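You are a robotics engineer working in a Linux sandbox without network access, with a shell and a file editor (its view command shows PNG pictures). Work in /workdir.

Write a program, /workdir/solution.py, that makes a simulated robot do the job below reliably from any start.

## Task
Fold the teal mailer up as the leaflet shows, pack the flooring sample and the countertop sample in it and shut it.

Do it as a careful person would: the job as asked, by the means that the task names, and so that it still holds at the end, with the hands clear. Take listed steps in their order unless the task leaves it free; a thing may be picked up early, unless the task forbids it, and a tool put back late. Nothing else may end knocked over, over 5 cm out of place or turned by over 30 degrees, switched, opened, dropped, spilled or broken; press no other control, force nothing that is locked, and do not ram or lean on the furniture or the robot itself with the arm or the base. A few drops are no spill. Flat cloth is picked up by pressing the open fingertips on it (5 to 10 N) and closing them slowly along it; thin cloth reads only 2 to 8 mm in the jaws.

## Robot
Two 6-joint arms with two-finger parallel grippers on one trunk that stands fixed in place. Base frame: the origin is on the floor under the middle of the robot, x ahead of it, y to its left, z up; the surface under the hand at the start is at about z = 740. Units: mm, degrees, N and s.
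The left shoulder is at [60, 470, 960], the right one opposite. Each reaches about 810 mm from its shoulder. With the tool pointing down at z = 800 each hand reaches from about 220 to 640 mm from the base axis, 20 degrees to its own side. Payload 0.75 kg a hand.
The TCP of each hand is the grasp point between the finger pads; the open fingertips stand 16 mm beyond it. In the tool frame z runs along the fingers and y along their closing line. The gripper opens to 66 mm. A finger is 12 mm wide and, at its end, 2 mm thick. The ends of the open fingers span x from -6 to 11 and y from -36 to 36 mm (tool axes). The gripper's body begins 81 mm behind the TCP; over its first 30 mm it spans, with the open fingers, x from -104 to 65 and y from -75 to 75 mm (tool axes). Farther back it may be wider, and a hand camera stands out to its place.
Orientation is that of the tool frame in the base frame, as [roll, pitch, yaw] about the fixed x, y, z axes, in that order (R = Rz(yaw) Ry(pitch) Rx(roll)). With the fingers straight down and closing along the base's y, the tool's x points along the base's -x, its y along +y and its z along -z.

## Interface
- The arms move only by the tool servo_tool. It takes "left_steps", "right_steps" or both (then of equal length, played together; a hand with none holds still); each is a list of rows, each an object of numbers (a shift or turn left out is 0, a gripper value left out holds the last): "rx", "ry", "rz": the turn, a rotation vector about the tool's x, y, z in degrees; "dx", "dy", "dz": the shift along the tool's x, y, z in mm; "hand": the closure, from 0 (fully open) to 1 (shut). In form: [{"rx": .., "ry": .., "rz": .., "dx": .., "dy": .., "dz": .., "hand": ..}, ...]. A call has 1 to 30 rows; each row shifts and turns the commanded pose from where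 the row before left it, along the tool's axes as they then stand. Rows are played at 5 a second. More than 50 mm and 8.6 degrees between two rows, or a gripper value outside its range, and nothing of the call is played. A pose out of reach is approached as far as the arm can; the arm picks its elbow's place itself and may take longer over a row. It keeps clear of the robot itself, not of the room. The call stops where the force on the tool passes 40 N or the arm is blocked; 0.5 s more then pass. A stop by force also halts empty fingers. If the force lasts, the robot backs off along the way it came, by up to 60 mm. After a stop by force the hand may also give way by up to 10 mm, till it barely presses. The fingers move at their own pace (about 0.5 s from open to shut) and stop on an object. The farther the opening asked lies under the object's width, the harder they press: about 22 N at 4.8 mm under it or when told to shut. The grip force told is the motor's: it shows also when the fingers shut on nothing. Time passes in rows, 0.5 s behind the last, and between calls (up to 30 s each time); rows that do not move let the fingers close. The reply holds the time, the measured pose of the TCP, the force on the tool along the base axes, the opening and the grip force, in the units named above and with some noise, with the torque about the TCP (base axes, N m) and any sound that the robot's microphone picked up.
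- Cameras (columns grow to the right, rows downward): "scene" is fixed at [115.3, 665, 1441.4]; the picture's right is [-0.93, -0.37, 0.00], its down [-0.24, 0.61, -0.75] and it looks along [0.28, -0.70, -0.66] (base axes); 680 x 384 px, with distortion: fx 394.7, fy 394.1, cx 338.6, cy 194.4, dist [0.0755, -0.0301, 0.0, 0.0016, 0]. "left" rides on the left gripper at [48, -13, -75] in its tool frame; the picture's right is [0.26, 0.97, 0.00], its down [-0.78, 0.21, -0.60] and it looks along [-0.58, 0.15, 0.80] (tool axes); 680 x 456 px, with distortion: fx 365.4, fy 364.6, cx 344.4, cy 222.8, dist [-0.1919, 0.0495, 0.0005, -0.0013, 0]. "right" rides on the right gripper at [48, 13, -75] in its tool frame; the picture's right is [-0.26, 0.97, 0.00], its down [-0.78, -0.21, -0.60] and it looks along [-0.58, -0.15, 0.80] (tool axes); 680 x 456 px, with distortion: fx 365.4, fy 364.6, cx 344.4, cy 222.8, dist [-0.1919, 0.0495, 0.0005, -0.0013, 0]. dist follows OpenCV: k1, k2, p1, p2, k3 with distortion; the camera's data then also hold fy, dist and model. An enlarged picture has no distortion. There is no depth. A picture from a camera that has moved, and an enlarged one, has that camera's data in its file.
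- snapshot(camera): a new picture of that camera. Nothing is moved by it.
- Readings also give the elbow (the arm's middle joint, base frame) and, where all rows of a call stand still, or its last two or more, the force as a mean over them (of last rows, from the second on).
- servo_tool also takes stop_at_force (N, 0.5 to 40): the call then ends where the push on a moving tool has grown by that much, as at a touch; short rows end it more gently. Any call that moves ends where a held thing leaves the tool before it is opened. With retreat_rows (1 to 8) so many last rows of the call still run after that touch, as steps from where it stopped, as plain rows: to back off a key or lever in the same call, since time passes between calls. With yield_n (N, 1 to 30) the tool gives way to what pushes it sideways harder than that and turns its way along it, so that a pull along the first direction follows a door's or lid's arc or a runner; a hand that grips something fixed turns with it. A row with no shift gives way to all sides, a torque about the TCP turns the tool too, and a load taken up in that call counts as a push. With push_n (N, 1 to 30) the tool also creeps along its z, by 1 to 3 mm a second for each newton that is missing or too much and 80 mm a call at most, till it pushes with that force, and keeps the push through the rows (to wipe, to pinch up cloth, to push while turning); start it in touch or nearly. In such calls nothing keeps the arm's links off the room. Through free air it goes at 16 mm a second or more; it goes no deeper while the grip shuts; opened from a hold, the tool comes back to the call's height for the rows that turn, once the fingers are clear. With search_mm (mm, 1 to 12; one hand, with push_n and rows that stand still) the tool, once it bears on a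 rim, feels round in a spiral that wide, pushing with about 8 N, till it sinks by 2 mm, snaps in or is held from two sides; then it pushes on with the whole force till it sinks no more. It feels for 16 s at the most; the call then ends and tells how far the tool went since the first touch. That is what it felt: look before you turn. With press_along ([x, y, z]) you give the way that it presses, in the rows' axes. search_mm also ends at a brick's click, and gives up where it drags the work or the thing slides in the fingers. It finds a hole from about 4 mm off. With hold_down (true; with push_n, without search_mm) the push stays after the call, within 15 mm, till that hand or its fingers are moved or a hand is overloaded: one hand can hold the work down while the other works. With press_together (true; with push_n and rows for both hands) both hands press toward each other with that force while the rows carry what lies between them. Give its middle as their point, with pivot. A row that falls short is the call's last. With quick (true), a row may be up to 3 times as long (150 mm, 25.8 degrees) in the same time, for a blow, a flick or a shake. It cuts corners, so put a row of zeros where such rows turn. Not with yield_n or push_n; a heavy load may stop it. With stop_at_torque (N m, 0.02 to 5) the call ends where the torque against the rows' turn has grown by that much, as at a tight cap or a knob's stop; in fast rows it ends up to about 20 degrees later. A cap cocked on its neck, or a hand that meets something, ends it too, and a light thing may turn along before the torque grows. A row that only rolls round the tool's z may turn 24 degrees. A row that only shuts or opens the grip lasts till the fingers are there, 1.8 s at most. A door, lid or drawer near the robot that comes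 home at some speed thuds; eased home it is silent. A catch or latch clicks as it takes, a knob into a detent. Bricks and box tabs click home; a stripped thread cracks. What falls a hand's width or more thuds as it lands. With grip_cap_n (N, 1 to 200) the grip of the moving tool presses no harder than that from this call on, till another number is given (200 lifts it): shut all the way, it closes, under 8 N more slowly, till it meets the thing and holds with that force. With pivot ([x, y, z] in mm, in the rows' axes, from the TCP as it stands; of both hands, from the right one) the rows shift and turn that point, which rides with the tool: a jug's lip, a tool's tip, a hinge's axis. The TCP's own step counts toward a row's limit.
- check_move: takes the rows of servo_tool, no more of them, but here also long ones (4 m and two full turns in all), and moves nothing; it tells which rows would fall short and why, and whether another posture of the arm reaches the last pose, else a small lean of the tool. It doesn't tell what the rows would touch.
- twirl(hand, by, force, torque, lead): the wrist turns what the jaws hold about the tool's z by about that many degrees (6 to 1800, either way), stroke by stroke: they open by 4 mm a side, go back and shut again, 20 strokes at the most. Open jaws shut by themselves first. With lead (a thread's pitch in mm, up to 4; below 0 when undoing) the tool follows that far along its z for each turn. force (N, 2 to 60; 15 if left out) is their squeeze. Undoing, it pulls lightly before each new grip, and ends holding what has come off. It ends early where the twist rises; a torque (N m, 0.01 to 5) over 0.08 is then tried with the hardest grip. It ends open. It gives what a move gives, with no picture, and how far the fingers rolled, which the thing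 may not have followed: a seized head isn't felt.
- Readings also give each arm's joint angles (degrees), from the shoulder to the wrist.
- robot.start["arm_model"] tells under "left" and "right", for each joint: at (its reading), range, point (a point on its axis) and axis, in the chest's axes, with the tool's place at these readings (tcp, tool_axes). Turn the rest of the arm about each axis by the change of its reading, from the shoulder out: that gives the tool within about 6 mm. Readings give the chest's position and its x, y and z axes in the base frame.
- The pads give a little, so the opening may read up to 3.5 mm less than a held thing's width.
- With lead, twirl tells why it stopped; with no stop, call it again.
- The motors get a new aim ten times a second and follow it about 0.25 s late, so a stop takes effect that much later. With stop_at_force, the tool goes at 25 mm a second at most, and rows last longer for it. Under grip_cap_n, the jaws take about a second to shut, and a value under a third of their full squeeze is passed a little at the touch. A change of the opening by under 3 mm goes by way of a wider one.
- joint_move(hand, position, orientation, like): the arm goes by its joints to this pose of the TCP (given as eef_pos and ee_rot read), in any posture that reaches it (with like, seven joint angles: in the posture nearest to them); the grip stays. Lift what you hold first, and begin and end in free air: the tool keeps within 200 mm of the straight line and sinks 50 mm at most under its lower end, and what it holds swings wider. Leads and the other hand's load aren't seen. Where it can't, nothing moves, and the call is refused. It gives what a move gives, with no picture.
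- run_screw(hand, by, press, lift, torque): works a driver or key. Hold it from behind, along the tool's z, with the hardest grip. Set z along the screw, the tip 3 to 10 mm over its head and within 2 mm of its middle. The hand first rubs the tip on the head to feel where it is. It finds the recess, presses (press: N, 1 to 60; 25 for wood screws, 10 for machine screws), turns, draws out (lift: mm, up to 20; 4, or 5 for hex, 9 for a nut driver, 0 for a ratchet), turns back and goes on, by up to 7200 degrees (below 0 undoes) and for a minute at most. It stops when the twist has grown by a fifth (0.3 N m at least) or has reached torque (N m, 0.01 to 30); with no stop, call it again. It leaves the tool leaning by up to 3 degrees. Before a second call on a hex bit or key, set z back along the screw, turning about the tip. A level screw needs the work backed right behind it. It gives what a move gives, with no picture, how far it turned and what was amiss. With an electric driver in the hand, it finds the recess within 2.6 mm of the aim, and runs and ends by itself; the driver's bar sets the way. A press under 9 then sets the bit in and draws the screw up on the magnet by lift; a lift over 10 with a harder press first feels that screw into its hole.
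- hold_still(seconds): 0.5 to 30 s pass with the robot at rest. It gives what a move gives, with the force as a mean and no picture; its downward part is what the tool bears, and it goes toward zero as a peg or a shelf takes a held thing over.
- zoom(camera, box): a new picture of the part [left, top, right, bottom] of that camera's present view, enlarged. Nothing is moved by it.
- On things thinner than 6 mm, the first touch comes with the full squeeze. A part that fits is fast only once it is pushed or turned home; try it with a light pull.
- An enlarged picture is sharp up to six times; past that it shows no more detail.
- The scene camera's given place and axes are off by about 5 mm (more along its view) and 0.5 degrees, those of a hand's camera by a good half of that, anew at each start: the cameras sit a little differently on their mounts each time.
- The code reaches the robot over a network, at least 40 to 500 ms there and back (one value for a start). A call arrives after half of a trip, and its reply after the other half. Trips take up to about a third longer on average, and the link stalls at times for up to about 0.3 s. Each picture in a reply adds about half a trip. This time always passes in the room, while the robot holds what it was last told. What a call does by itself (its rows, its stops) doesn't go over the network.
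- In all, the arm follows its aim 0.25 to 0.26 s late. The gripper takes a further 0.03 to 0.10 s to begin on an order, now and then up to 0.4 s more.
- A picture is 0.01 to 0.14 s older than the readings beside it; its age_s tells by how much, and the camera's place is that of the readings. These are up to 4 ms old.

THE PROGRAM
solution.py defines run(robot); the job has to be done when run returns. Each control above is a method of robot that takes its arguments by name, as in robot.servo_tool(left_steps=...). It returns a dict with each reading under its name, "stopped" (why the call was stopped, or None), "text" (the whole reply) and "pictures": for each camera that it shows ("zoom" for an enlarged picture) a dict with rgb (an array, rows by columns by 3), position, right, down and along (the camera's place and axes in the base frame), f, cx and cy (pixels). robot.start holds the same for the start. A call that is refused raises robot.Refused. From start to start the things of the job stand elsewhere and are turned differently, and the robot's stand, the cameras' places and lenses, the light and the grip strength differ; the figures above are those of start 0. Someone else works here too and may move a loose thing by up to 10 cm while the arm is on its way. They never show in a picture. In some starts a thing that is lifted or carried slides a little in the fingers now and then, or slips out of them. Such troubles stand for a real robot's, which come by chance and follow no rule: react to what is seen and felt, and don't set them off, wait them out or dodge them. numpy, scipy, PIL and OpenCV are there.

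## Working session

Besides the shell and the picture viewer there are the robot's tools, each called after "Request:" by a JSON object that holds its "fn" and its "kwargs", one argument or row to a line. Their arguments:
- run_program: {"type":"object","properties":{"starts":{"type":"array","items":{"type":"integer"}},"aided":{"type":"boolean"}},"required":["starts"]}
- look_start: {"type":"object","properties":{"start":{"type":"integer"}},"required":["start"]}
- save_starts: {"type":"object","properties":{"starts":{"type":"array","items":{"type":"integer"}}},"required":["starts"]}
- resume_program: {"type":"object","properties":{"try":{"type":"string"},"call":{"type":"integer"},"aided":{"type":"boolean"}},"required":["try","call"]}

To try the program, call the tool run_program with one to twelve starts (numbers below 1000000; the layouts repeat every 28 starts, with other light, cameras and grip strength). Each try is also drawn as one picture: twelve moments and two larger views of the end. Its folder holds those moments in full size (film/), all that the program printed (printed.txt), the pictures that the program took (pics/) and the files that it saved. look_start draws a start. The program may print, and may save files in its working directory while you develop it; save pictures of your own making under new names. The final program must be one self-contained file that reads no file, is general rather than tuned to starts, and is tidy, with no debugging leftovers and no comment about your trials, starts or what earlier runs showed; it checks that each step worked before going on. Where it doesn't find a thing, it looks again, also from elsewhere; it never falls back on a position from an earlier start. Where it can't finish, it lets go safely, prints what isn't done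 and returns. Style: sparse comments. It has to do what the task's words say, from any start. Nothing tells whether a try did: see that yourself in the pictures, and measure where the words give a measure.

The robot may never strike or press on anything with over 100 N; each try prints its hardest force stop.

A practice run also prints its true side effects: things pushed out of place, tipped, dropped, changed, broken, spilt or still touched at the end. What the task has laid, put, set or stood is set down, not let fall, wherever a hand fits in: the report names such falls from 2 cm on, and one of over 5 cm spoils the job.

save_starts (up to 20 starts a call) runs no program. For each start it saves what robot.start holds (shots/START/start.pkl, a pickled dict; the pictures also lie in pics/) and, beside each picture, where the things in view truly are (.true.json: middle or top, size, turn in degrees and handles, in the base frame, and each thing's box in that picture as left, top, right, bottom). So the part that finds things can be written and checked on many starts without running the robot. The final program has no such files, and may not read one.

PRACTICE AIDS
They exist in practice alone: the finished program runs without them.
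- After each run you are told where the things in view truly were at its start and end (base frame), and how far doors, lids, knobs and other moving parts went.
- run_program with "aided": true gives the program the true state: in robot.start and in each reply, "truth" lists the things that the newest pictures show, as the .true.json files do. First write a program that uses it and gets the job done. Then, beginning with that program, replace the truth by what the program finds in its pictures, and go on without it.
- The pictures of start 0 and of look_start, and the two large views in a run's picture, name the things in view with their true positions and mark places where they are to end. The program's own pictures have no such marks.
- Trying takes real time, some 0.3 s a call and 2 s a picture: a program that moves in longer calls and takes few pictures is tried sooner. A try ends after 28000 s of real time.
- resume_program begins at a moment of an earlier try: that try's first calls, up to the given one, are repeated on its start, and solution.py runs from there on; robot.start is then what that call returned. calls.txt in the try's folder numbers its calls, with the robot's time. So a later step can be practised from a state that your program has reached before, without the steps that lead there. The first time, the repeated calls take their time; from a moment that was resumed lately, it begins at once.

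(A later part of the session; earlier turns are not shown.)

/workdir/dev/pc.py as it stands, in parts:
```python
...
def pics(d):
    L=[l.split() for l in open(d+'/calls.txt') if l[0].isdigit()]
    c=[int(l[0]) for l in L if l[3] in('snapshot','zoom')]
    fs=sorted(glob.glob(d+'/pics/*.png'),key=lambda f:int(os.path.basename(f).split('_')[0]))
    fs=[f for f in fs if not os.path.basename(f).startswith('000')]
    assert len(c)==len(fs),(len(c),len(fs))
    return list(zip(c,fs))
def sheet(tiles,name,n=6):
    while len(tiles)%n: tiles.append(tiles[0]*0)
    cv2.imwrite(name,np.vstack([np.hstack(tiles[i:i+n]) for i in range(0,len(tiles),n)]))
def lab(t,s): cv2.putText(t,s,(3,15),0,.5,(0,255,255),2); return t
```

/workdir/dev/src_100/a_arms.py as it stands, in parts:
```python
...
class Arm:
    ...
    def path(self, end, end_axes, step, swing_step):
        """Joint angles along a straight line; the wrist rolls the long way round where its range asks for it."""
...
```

View /workdir/dev/inv_105b.png

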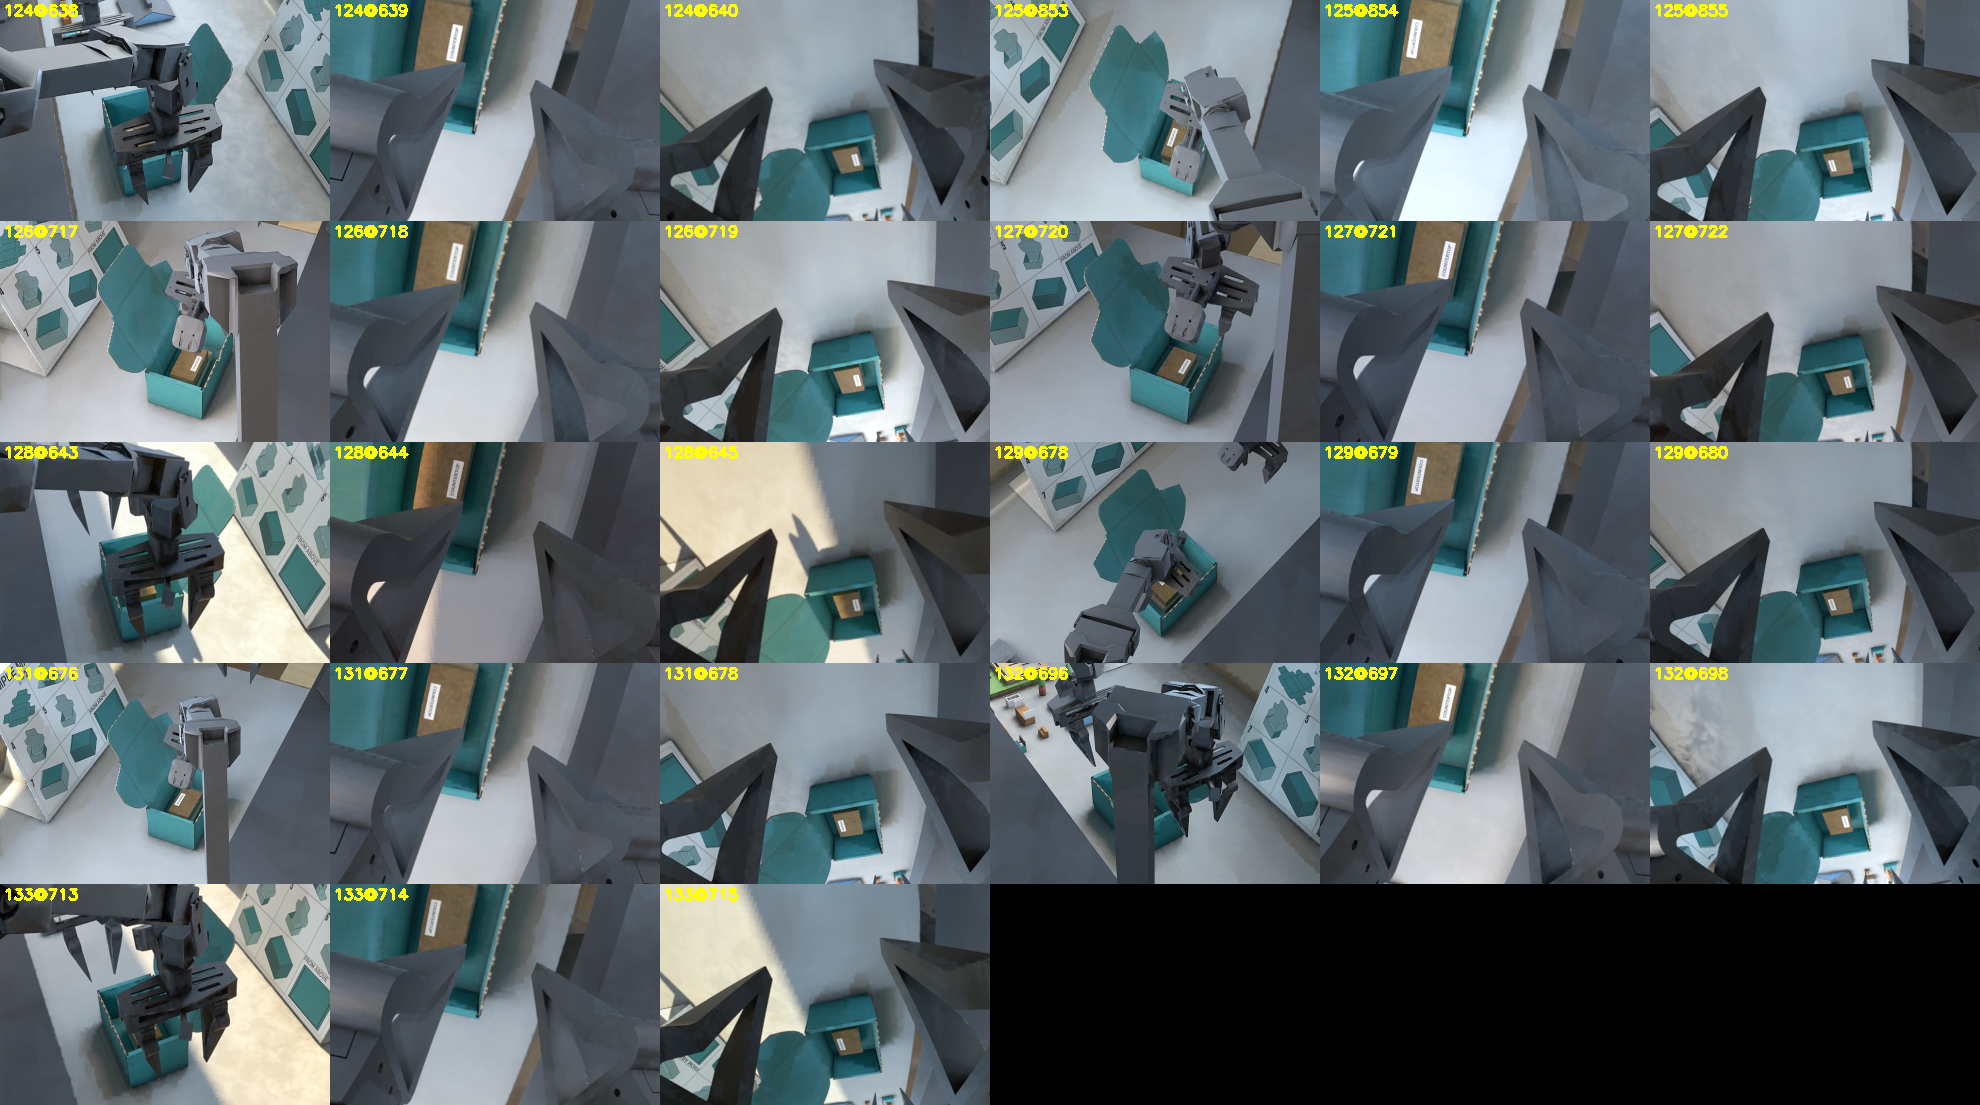

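```bash
cd /workdir && cat > dev/in105c.py <<'E'
import sys; sys.path.insert(0,'dev')
from pc import *
W={124:638,125:853,126:717,127:720,128:643,129:678,131:676,132:696,133:713}
T=[]
for s,c in W.items():
    P=[(k,f) for k,f in pics(f'runs/105_start{s}') if k<c and f.endswith('right.png')]
    for k,f in P[-6:]:
        im=cv2.imread(f); im=cv2.resize(im,(330,221),interpolation=cv2.INTER_AREA)
        T.append(lab(np.clip(255*(im/255.)**.7,0,255).astype(np.uint8),f'{s}@{k}'))
sheet(T,'dev/inv_105c.png',6)
E
python3 dev/in105c.py; head -5 runs/105_start133/calls.txt; for s in 124 125 126 127 128 129 130 131 132 133; do echo "== $s"; grep -i "stop\|left the\|block" runs/105_start$s/calls.txt | cut -c1-170 | head -12; tail -3 runs/105_start$s/printed.txt | cut -c1-200; done
```

```text
1 0.1 s snapshot
2 3.5 s servo_tool
3 3.6 s snapshot
4 3.7 s snapshot
5 3.8 s snapshot
== 124
The mailer is folded, packed and shut.
== 125
The mailer is folded, packed and shut.
== 126
The mailer is folded, packed and shut.
== 127
The mailer is folded, packed and shut.
== 128
The mailer is folded, packed and shut.
== 129
The mailer is folded, packed and shut.
== 130
Stopped: could not pack the countertop sample. Not done: packing the samples, tuck flap, right wing, left wing, shutting the lid
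== 131
The mailer is folded, packed and shut.
== 132
The mailer is folded, packed and shut.
== 133
The mailer is folded, packed and shut.
```

View /workdir/dev/inv_105c.png

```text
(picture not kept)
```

```bash
cd /workdir && cat > dev/in105d.py <<'E'
import sys; sys.path.insert(0,'dev')
from pc import *
T=[]
for s,(a,b) in {126:(674,703),133:(605,679)}.items():
    P=[(k,f) for k,f in pics(f'runs/105_start{s}') if a<=k<=b]
    for k,f in P:
        im=cv2.imread(f); im=cv2.resize(im,(320,215),interpolation=cv2.INTER_AREA)
        T.append(lab(np.clip(255*(im/255.)**.7,0,255).astype(np.uint8),f'{s}@{k}'))
    while len(T)%6: T.append(T[0]*0)
sheet(T,'dev/inv_105d.png',6)
E
python3 dev/in105d.py; sed -n '674,690p' runs/105_start126/calls.txt; echo; sed -n '612,630p' runs/105_start133/calls.txt
```

```text
674 1229.1 s snapshot
675 1230.9 s servo_tool
676 1231.8 s servo_tool
677 1232.8 s servo_tool
678 1233.1 s snapshot
679 1235.2 s servo_tool
680 1236.6 s servo_tool
681 1240.2 s servo_tool
682 1240.5 s zoom
683 1240.9 s snapshot
684 1241.3 s snapshot
685 1246.5 s servo_tool
686 1246.7 s snapshot
687 1249.9 s servo_tool
688 1250.2 s snapshot
689 1250.6 s snapshot
690 1254.3 s servo_tool

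612 964.9 s servo_tool
613 964.9 s snapshot
614 966.4 s servo_tool
615 967.2 s servo_tool
616 967.9 s servo_tool
617 968.0 s snapshot
618 969.4 s servo_tool
619 971.0 s servo_tool
620 972.1 s servo_tool
621 973.0 s servo_tool
622 973.8 s joint_move
623 974.7 s joint_move
624 977.2 s servo_tool
625 979.2 s servo_tool
626 980.4 s servo_tool
627 986.4 s servo_tool
628 986.4 s zoom
629 986.5 s snapshot
630 986.6 s snapshot
```

View /workdir/dev/inv_105d.png

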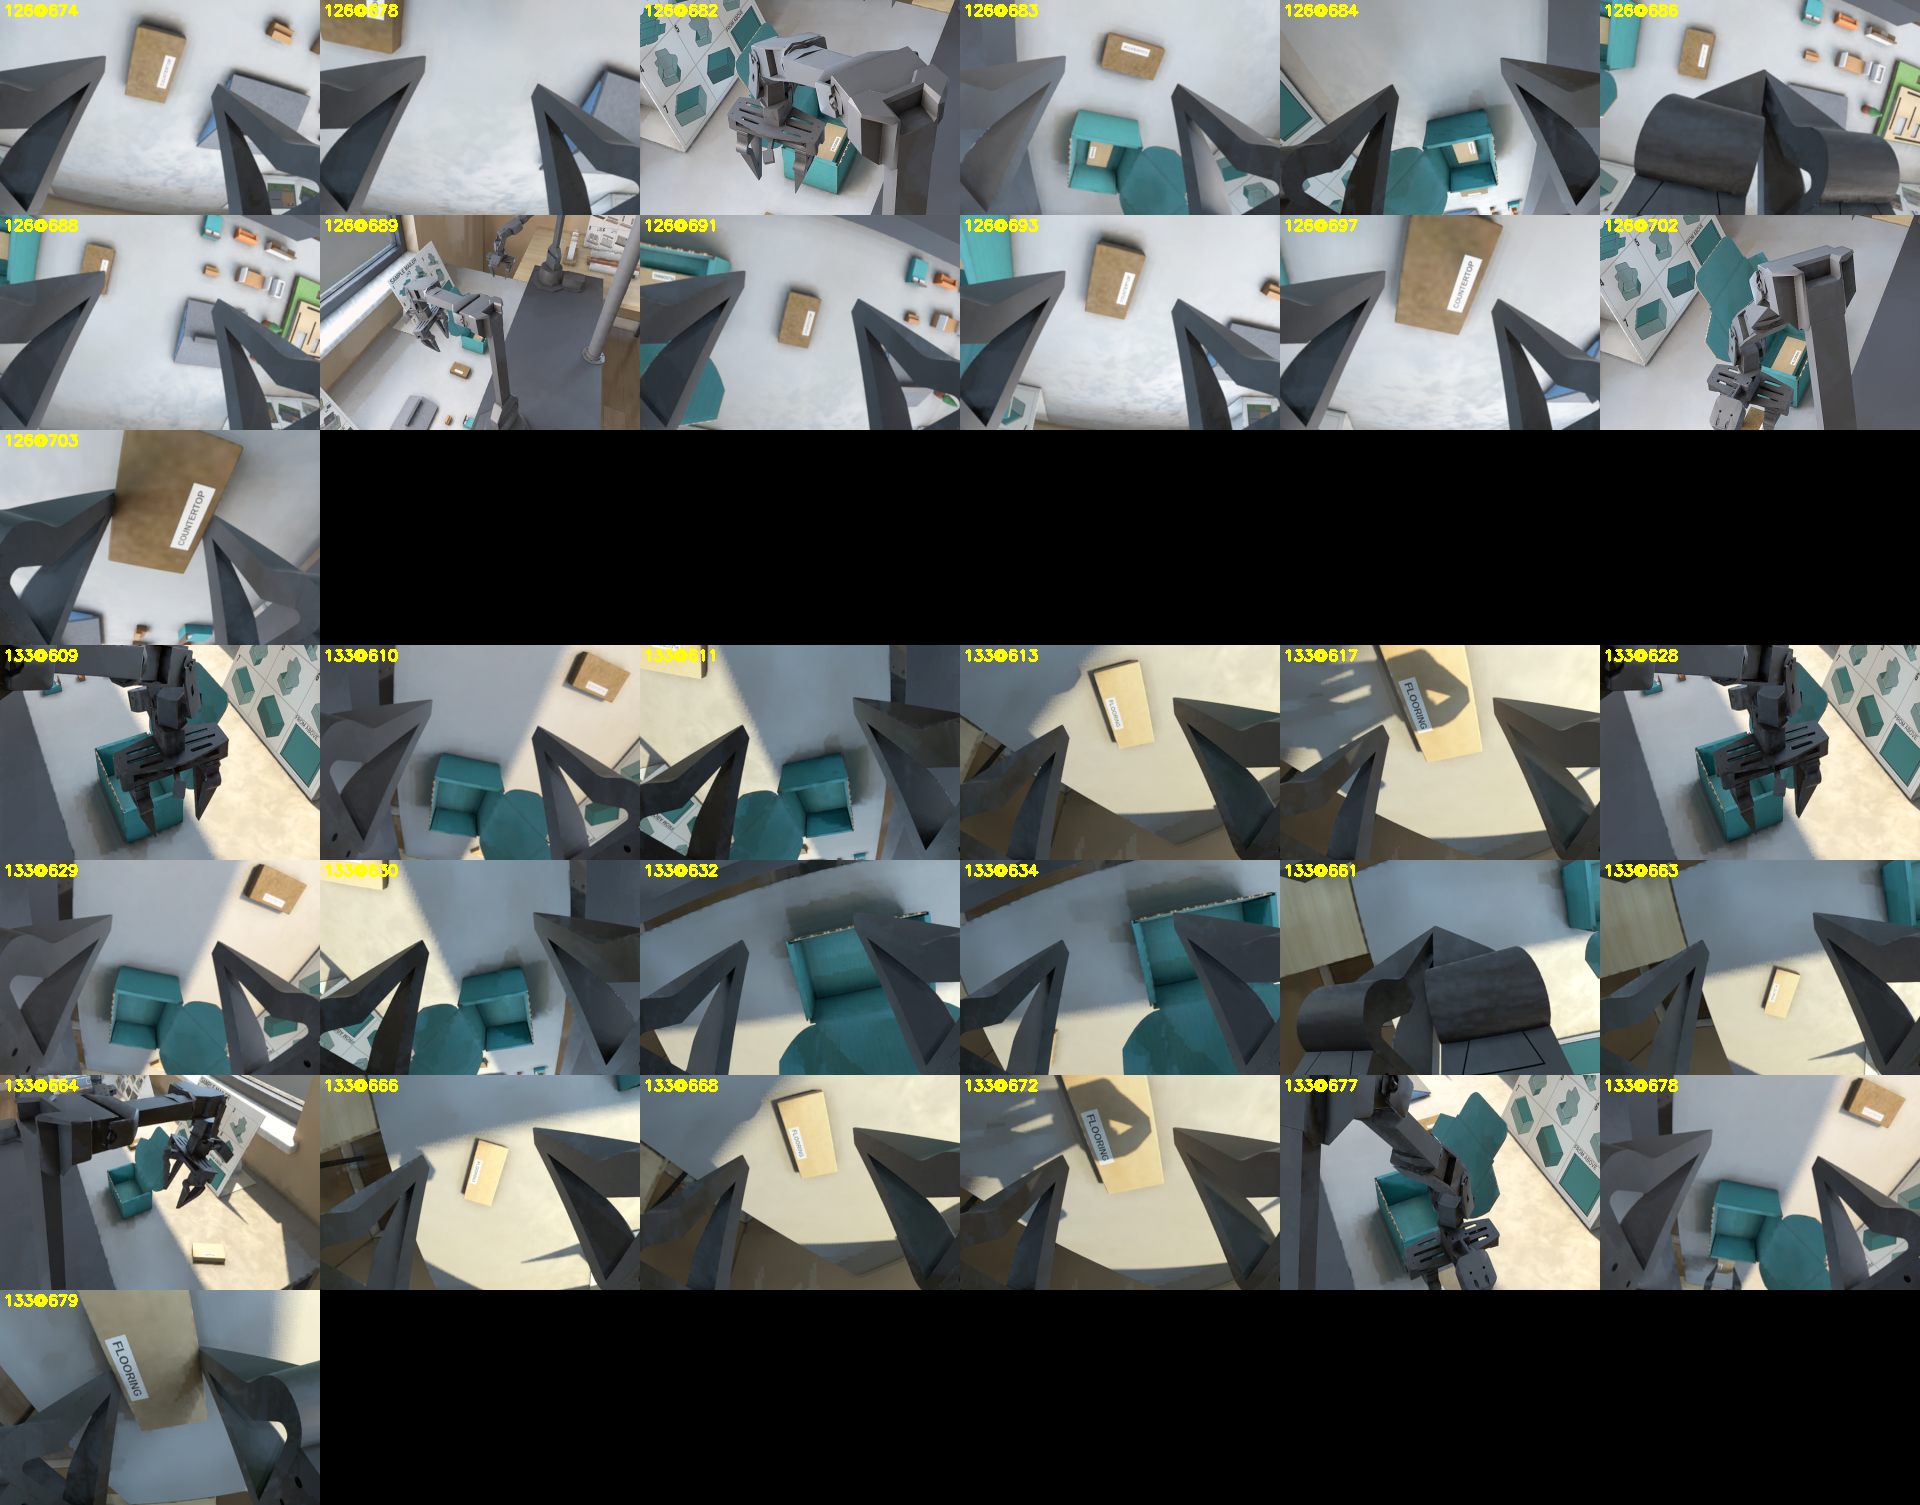

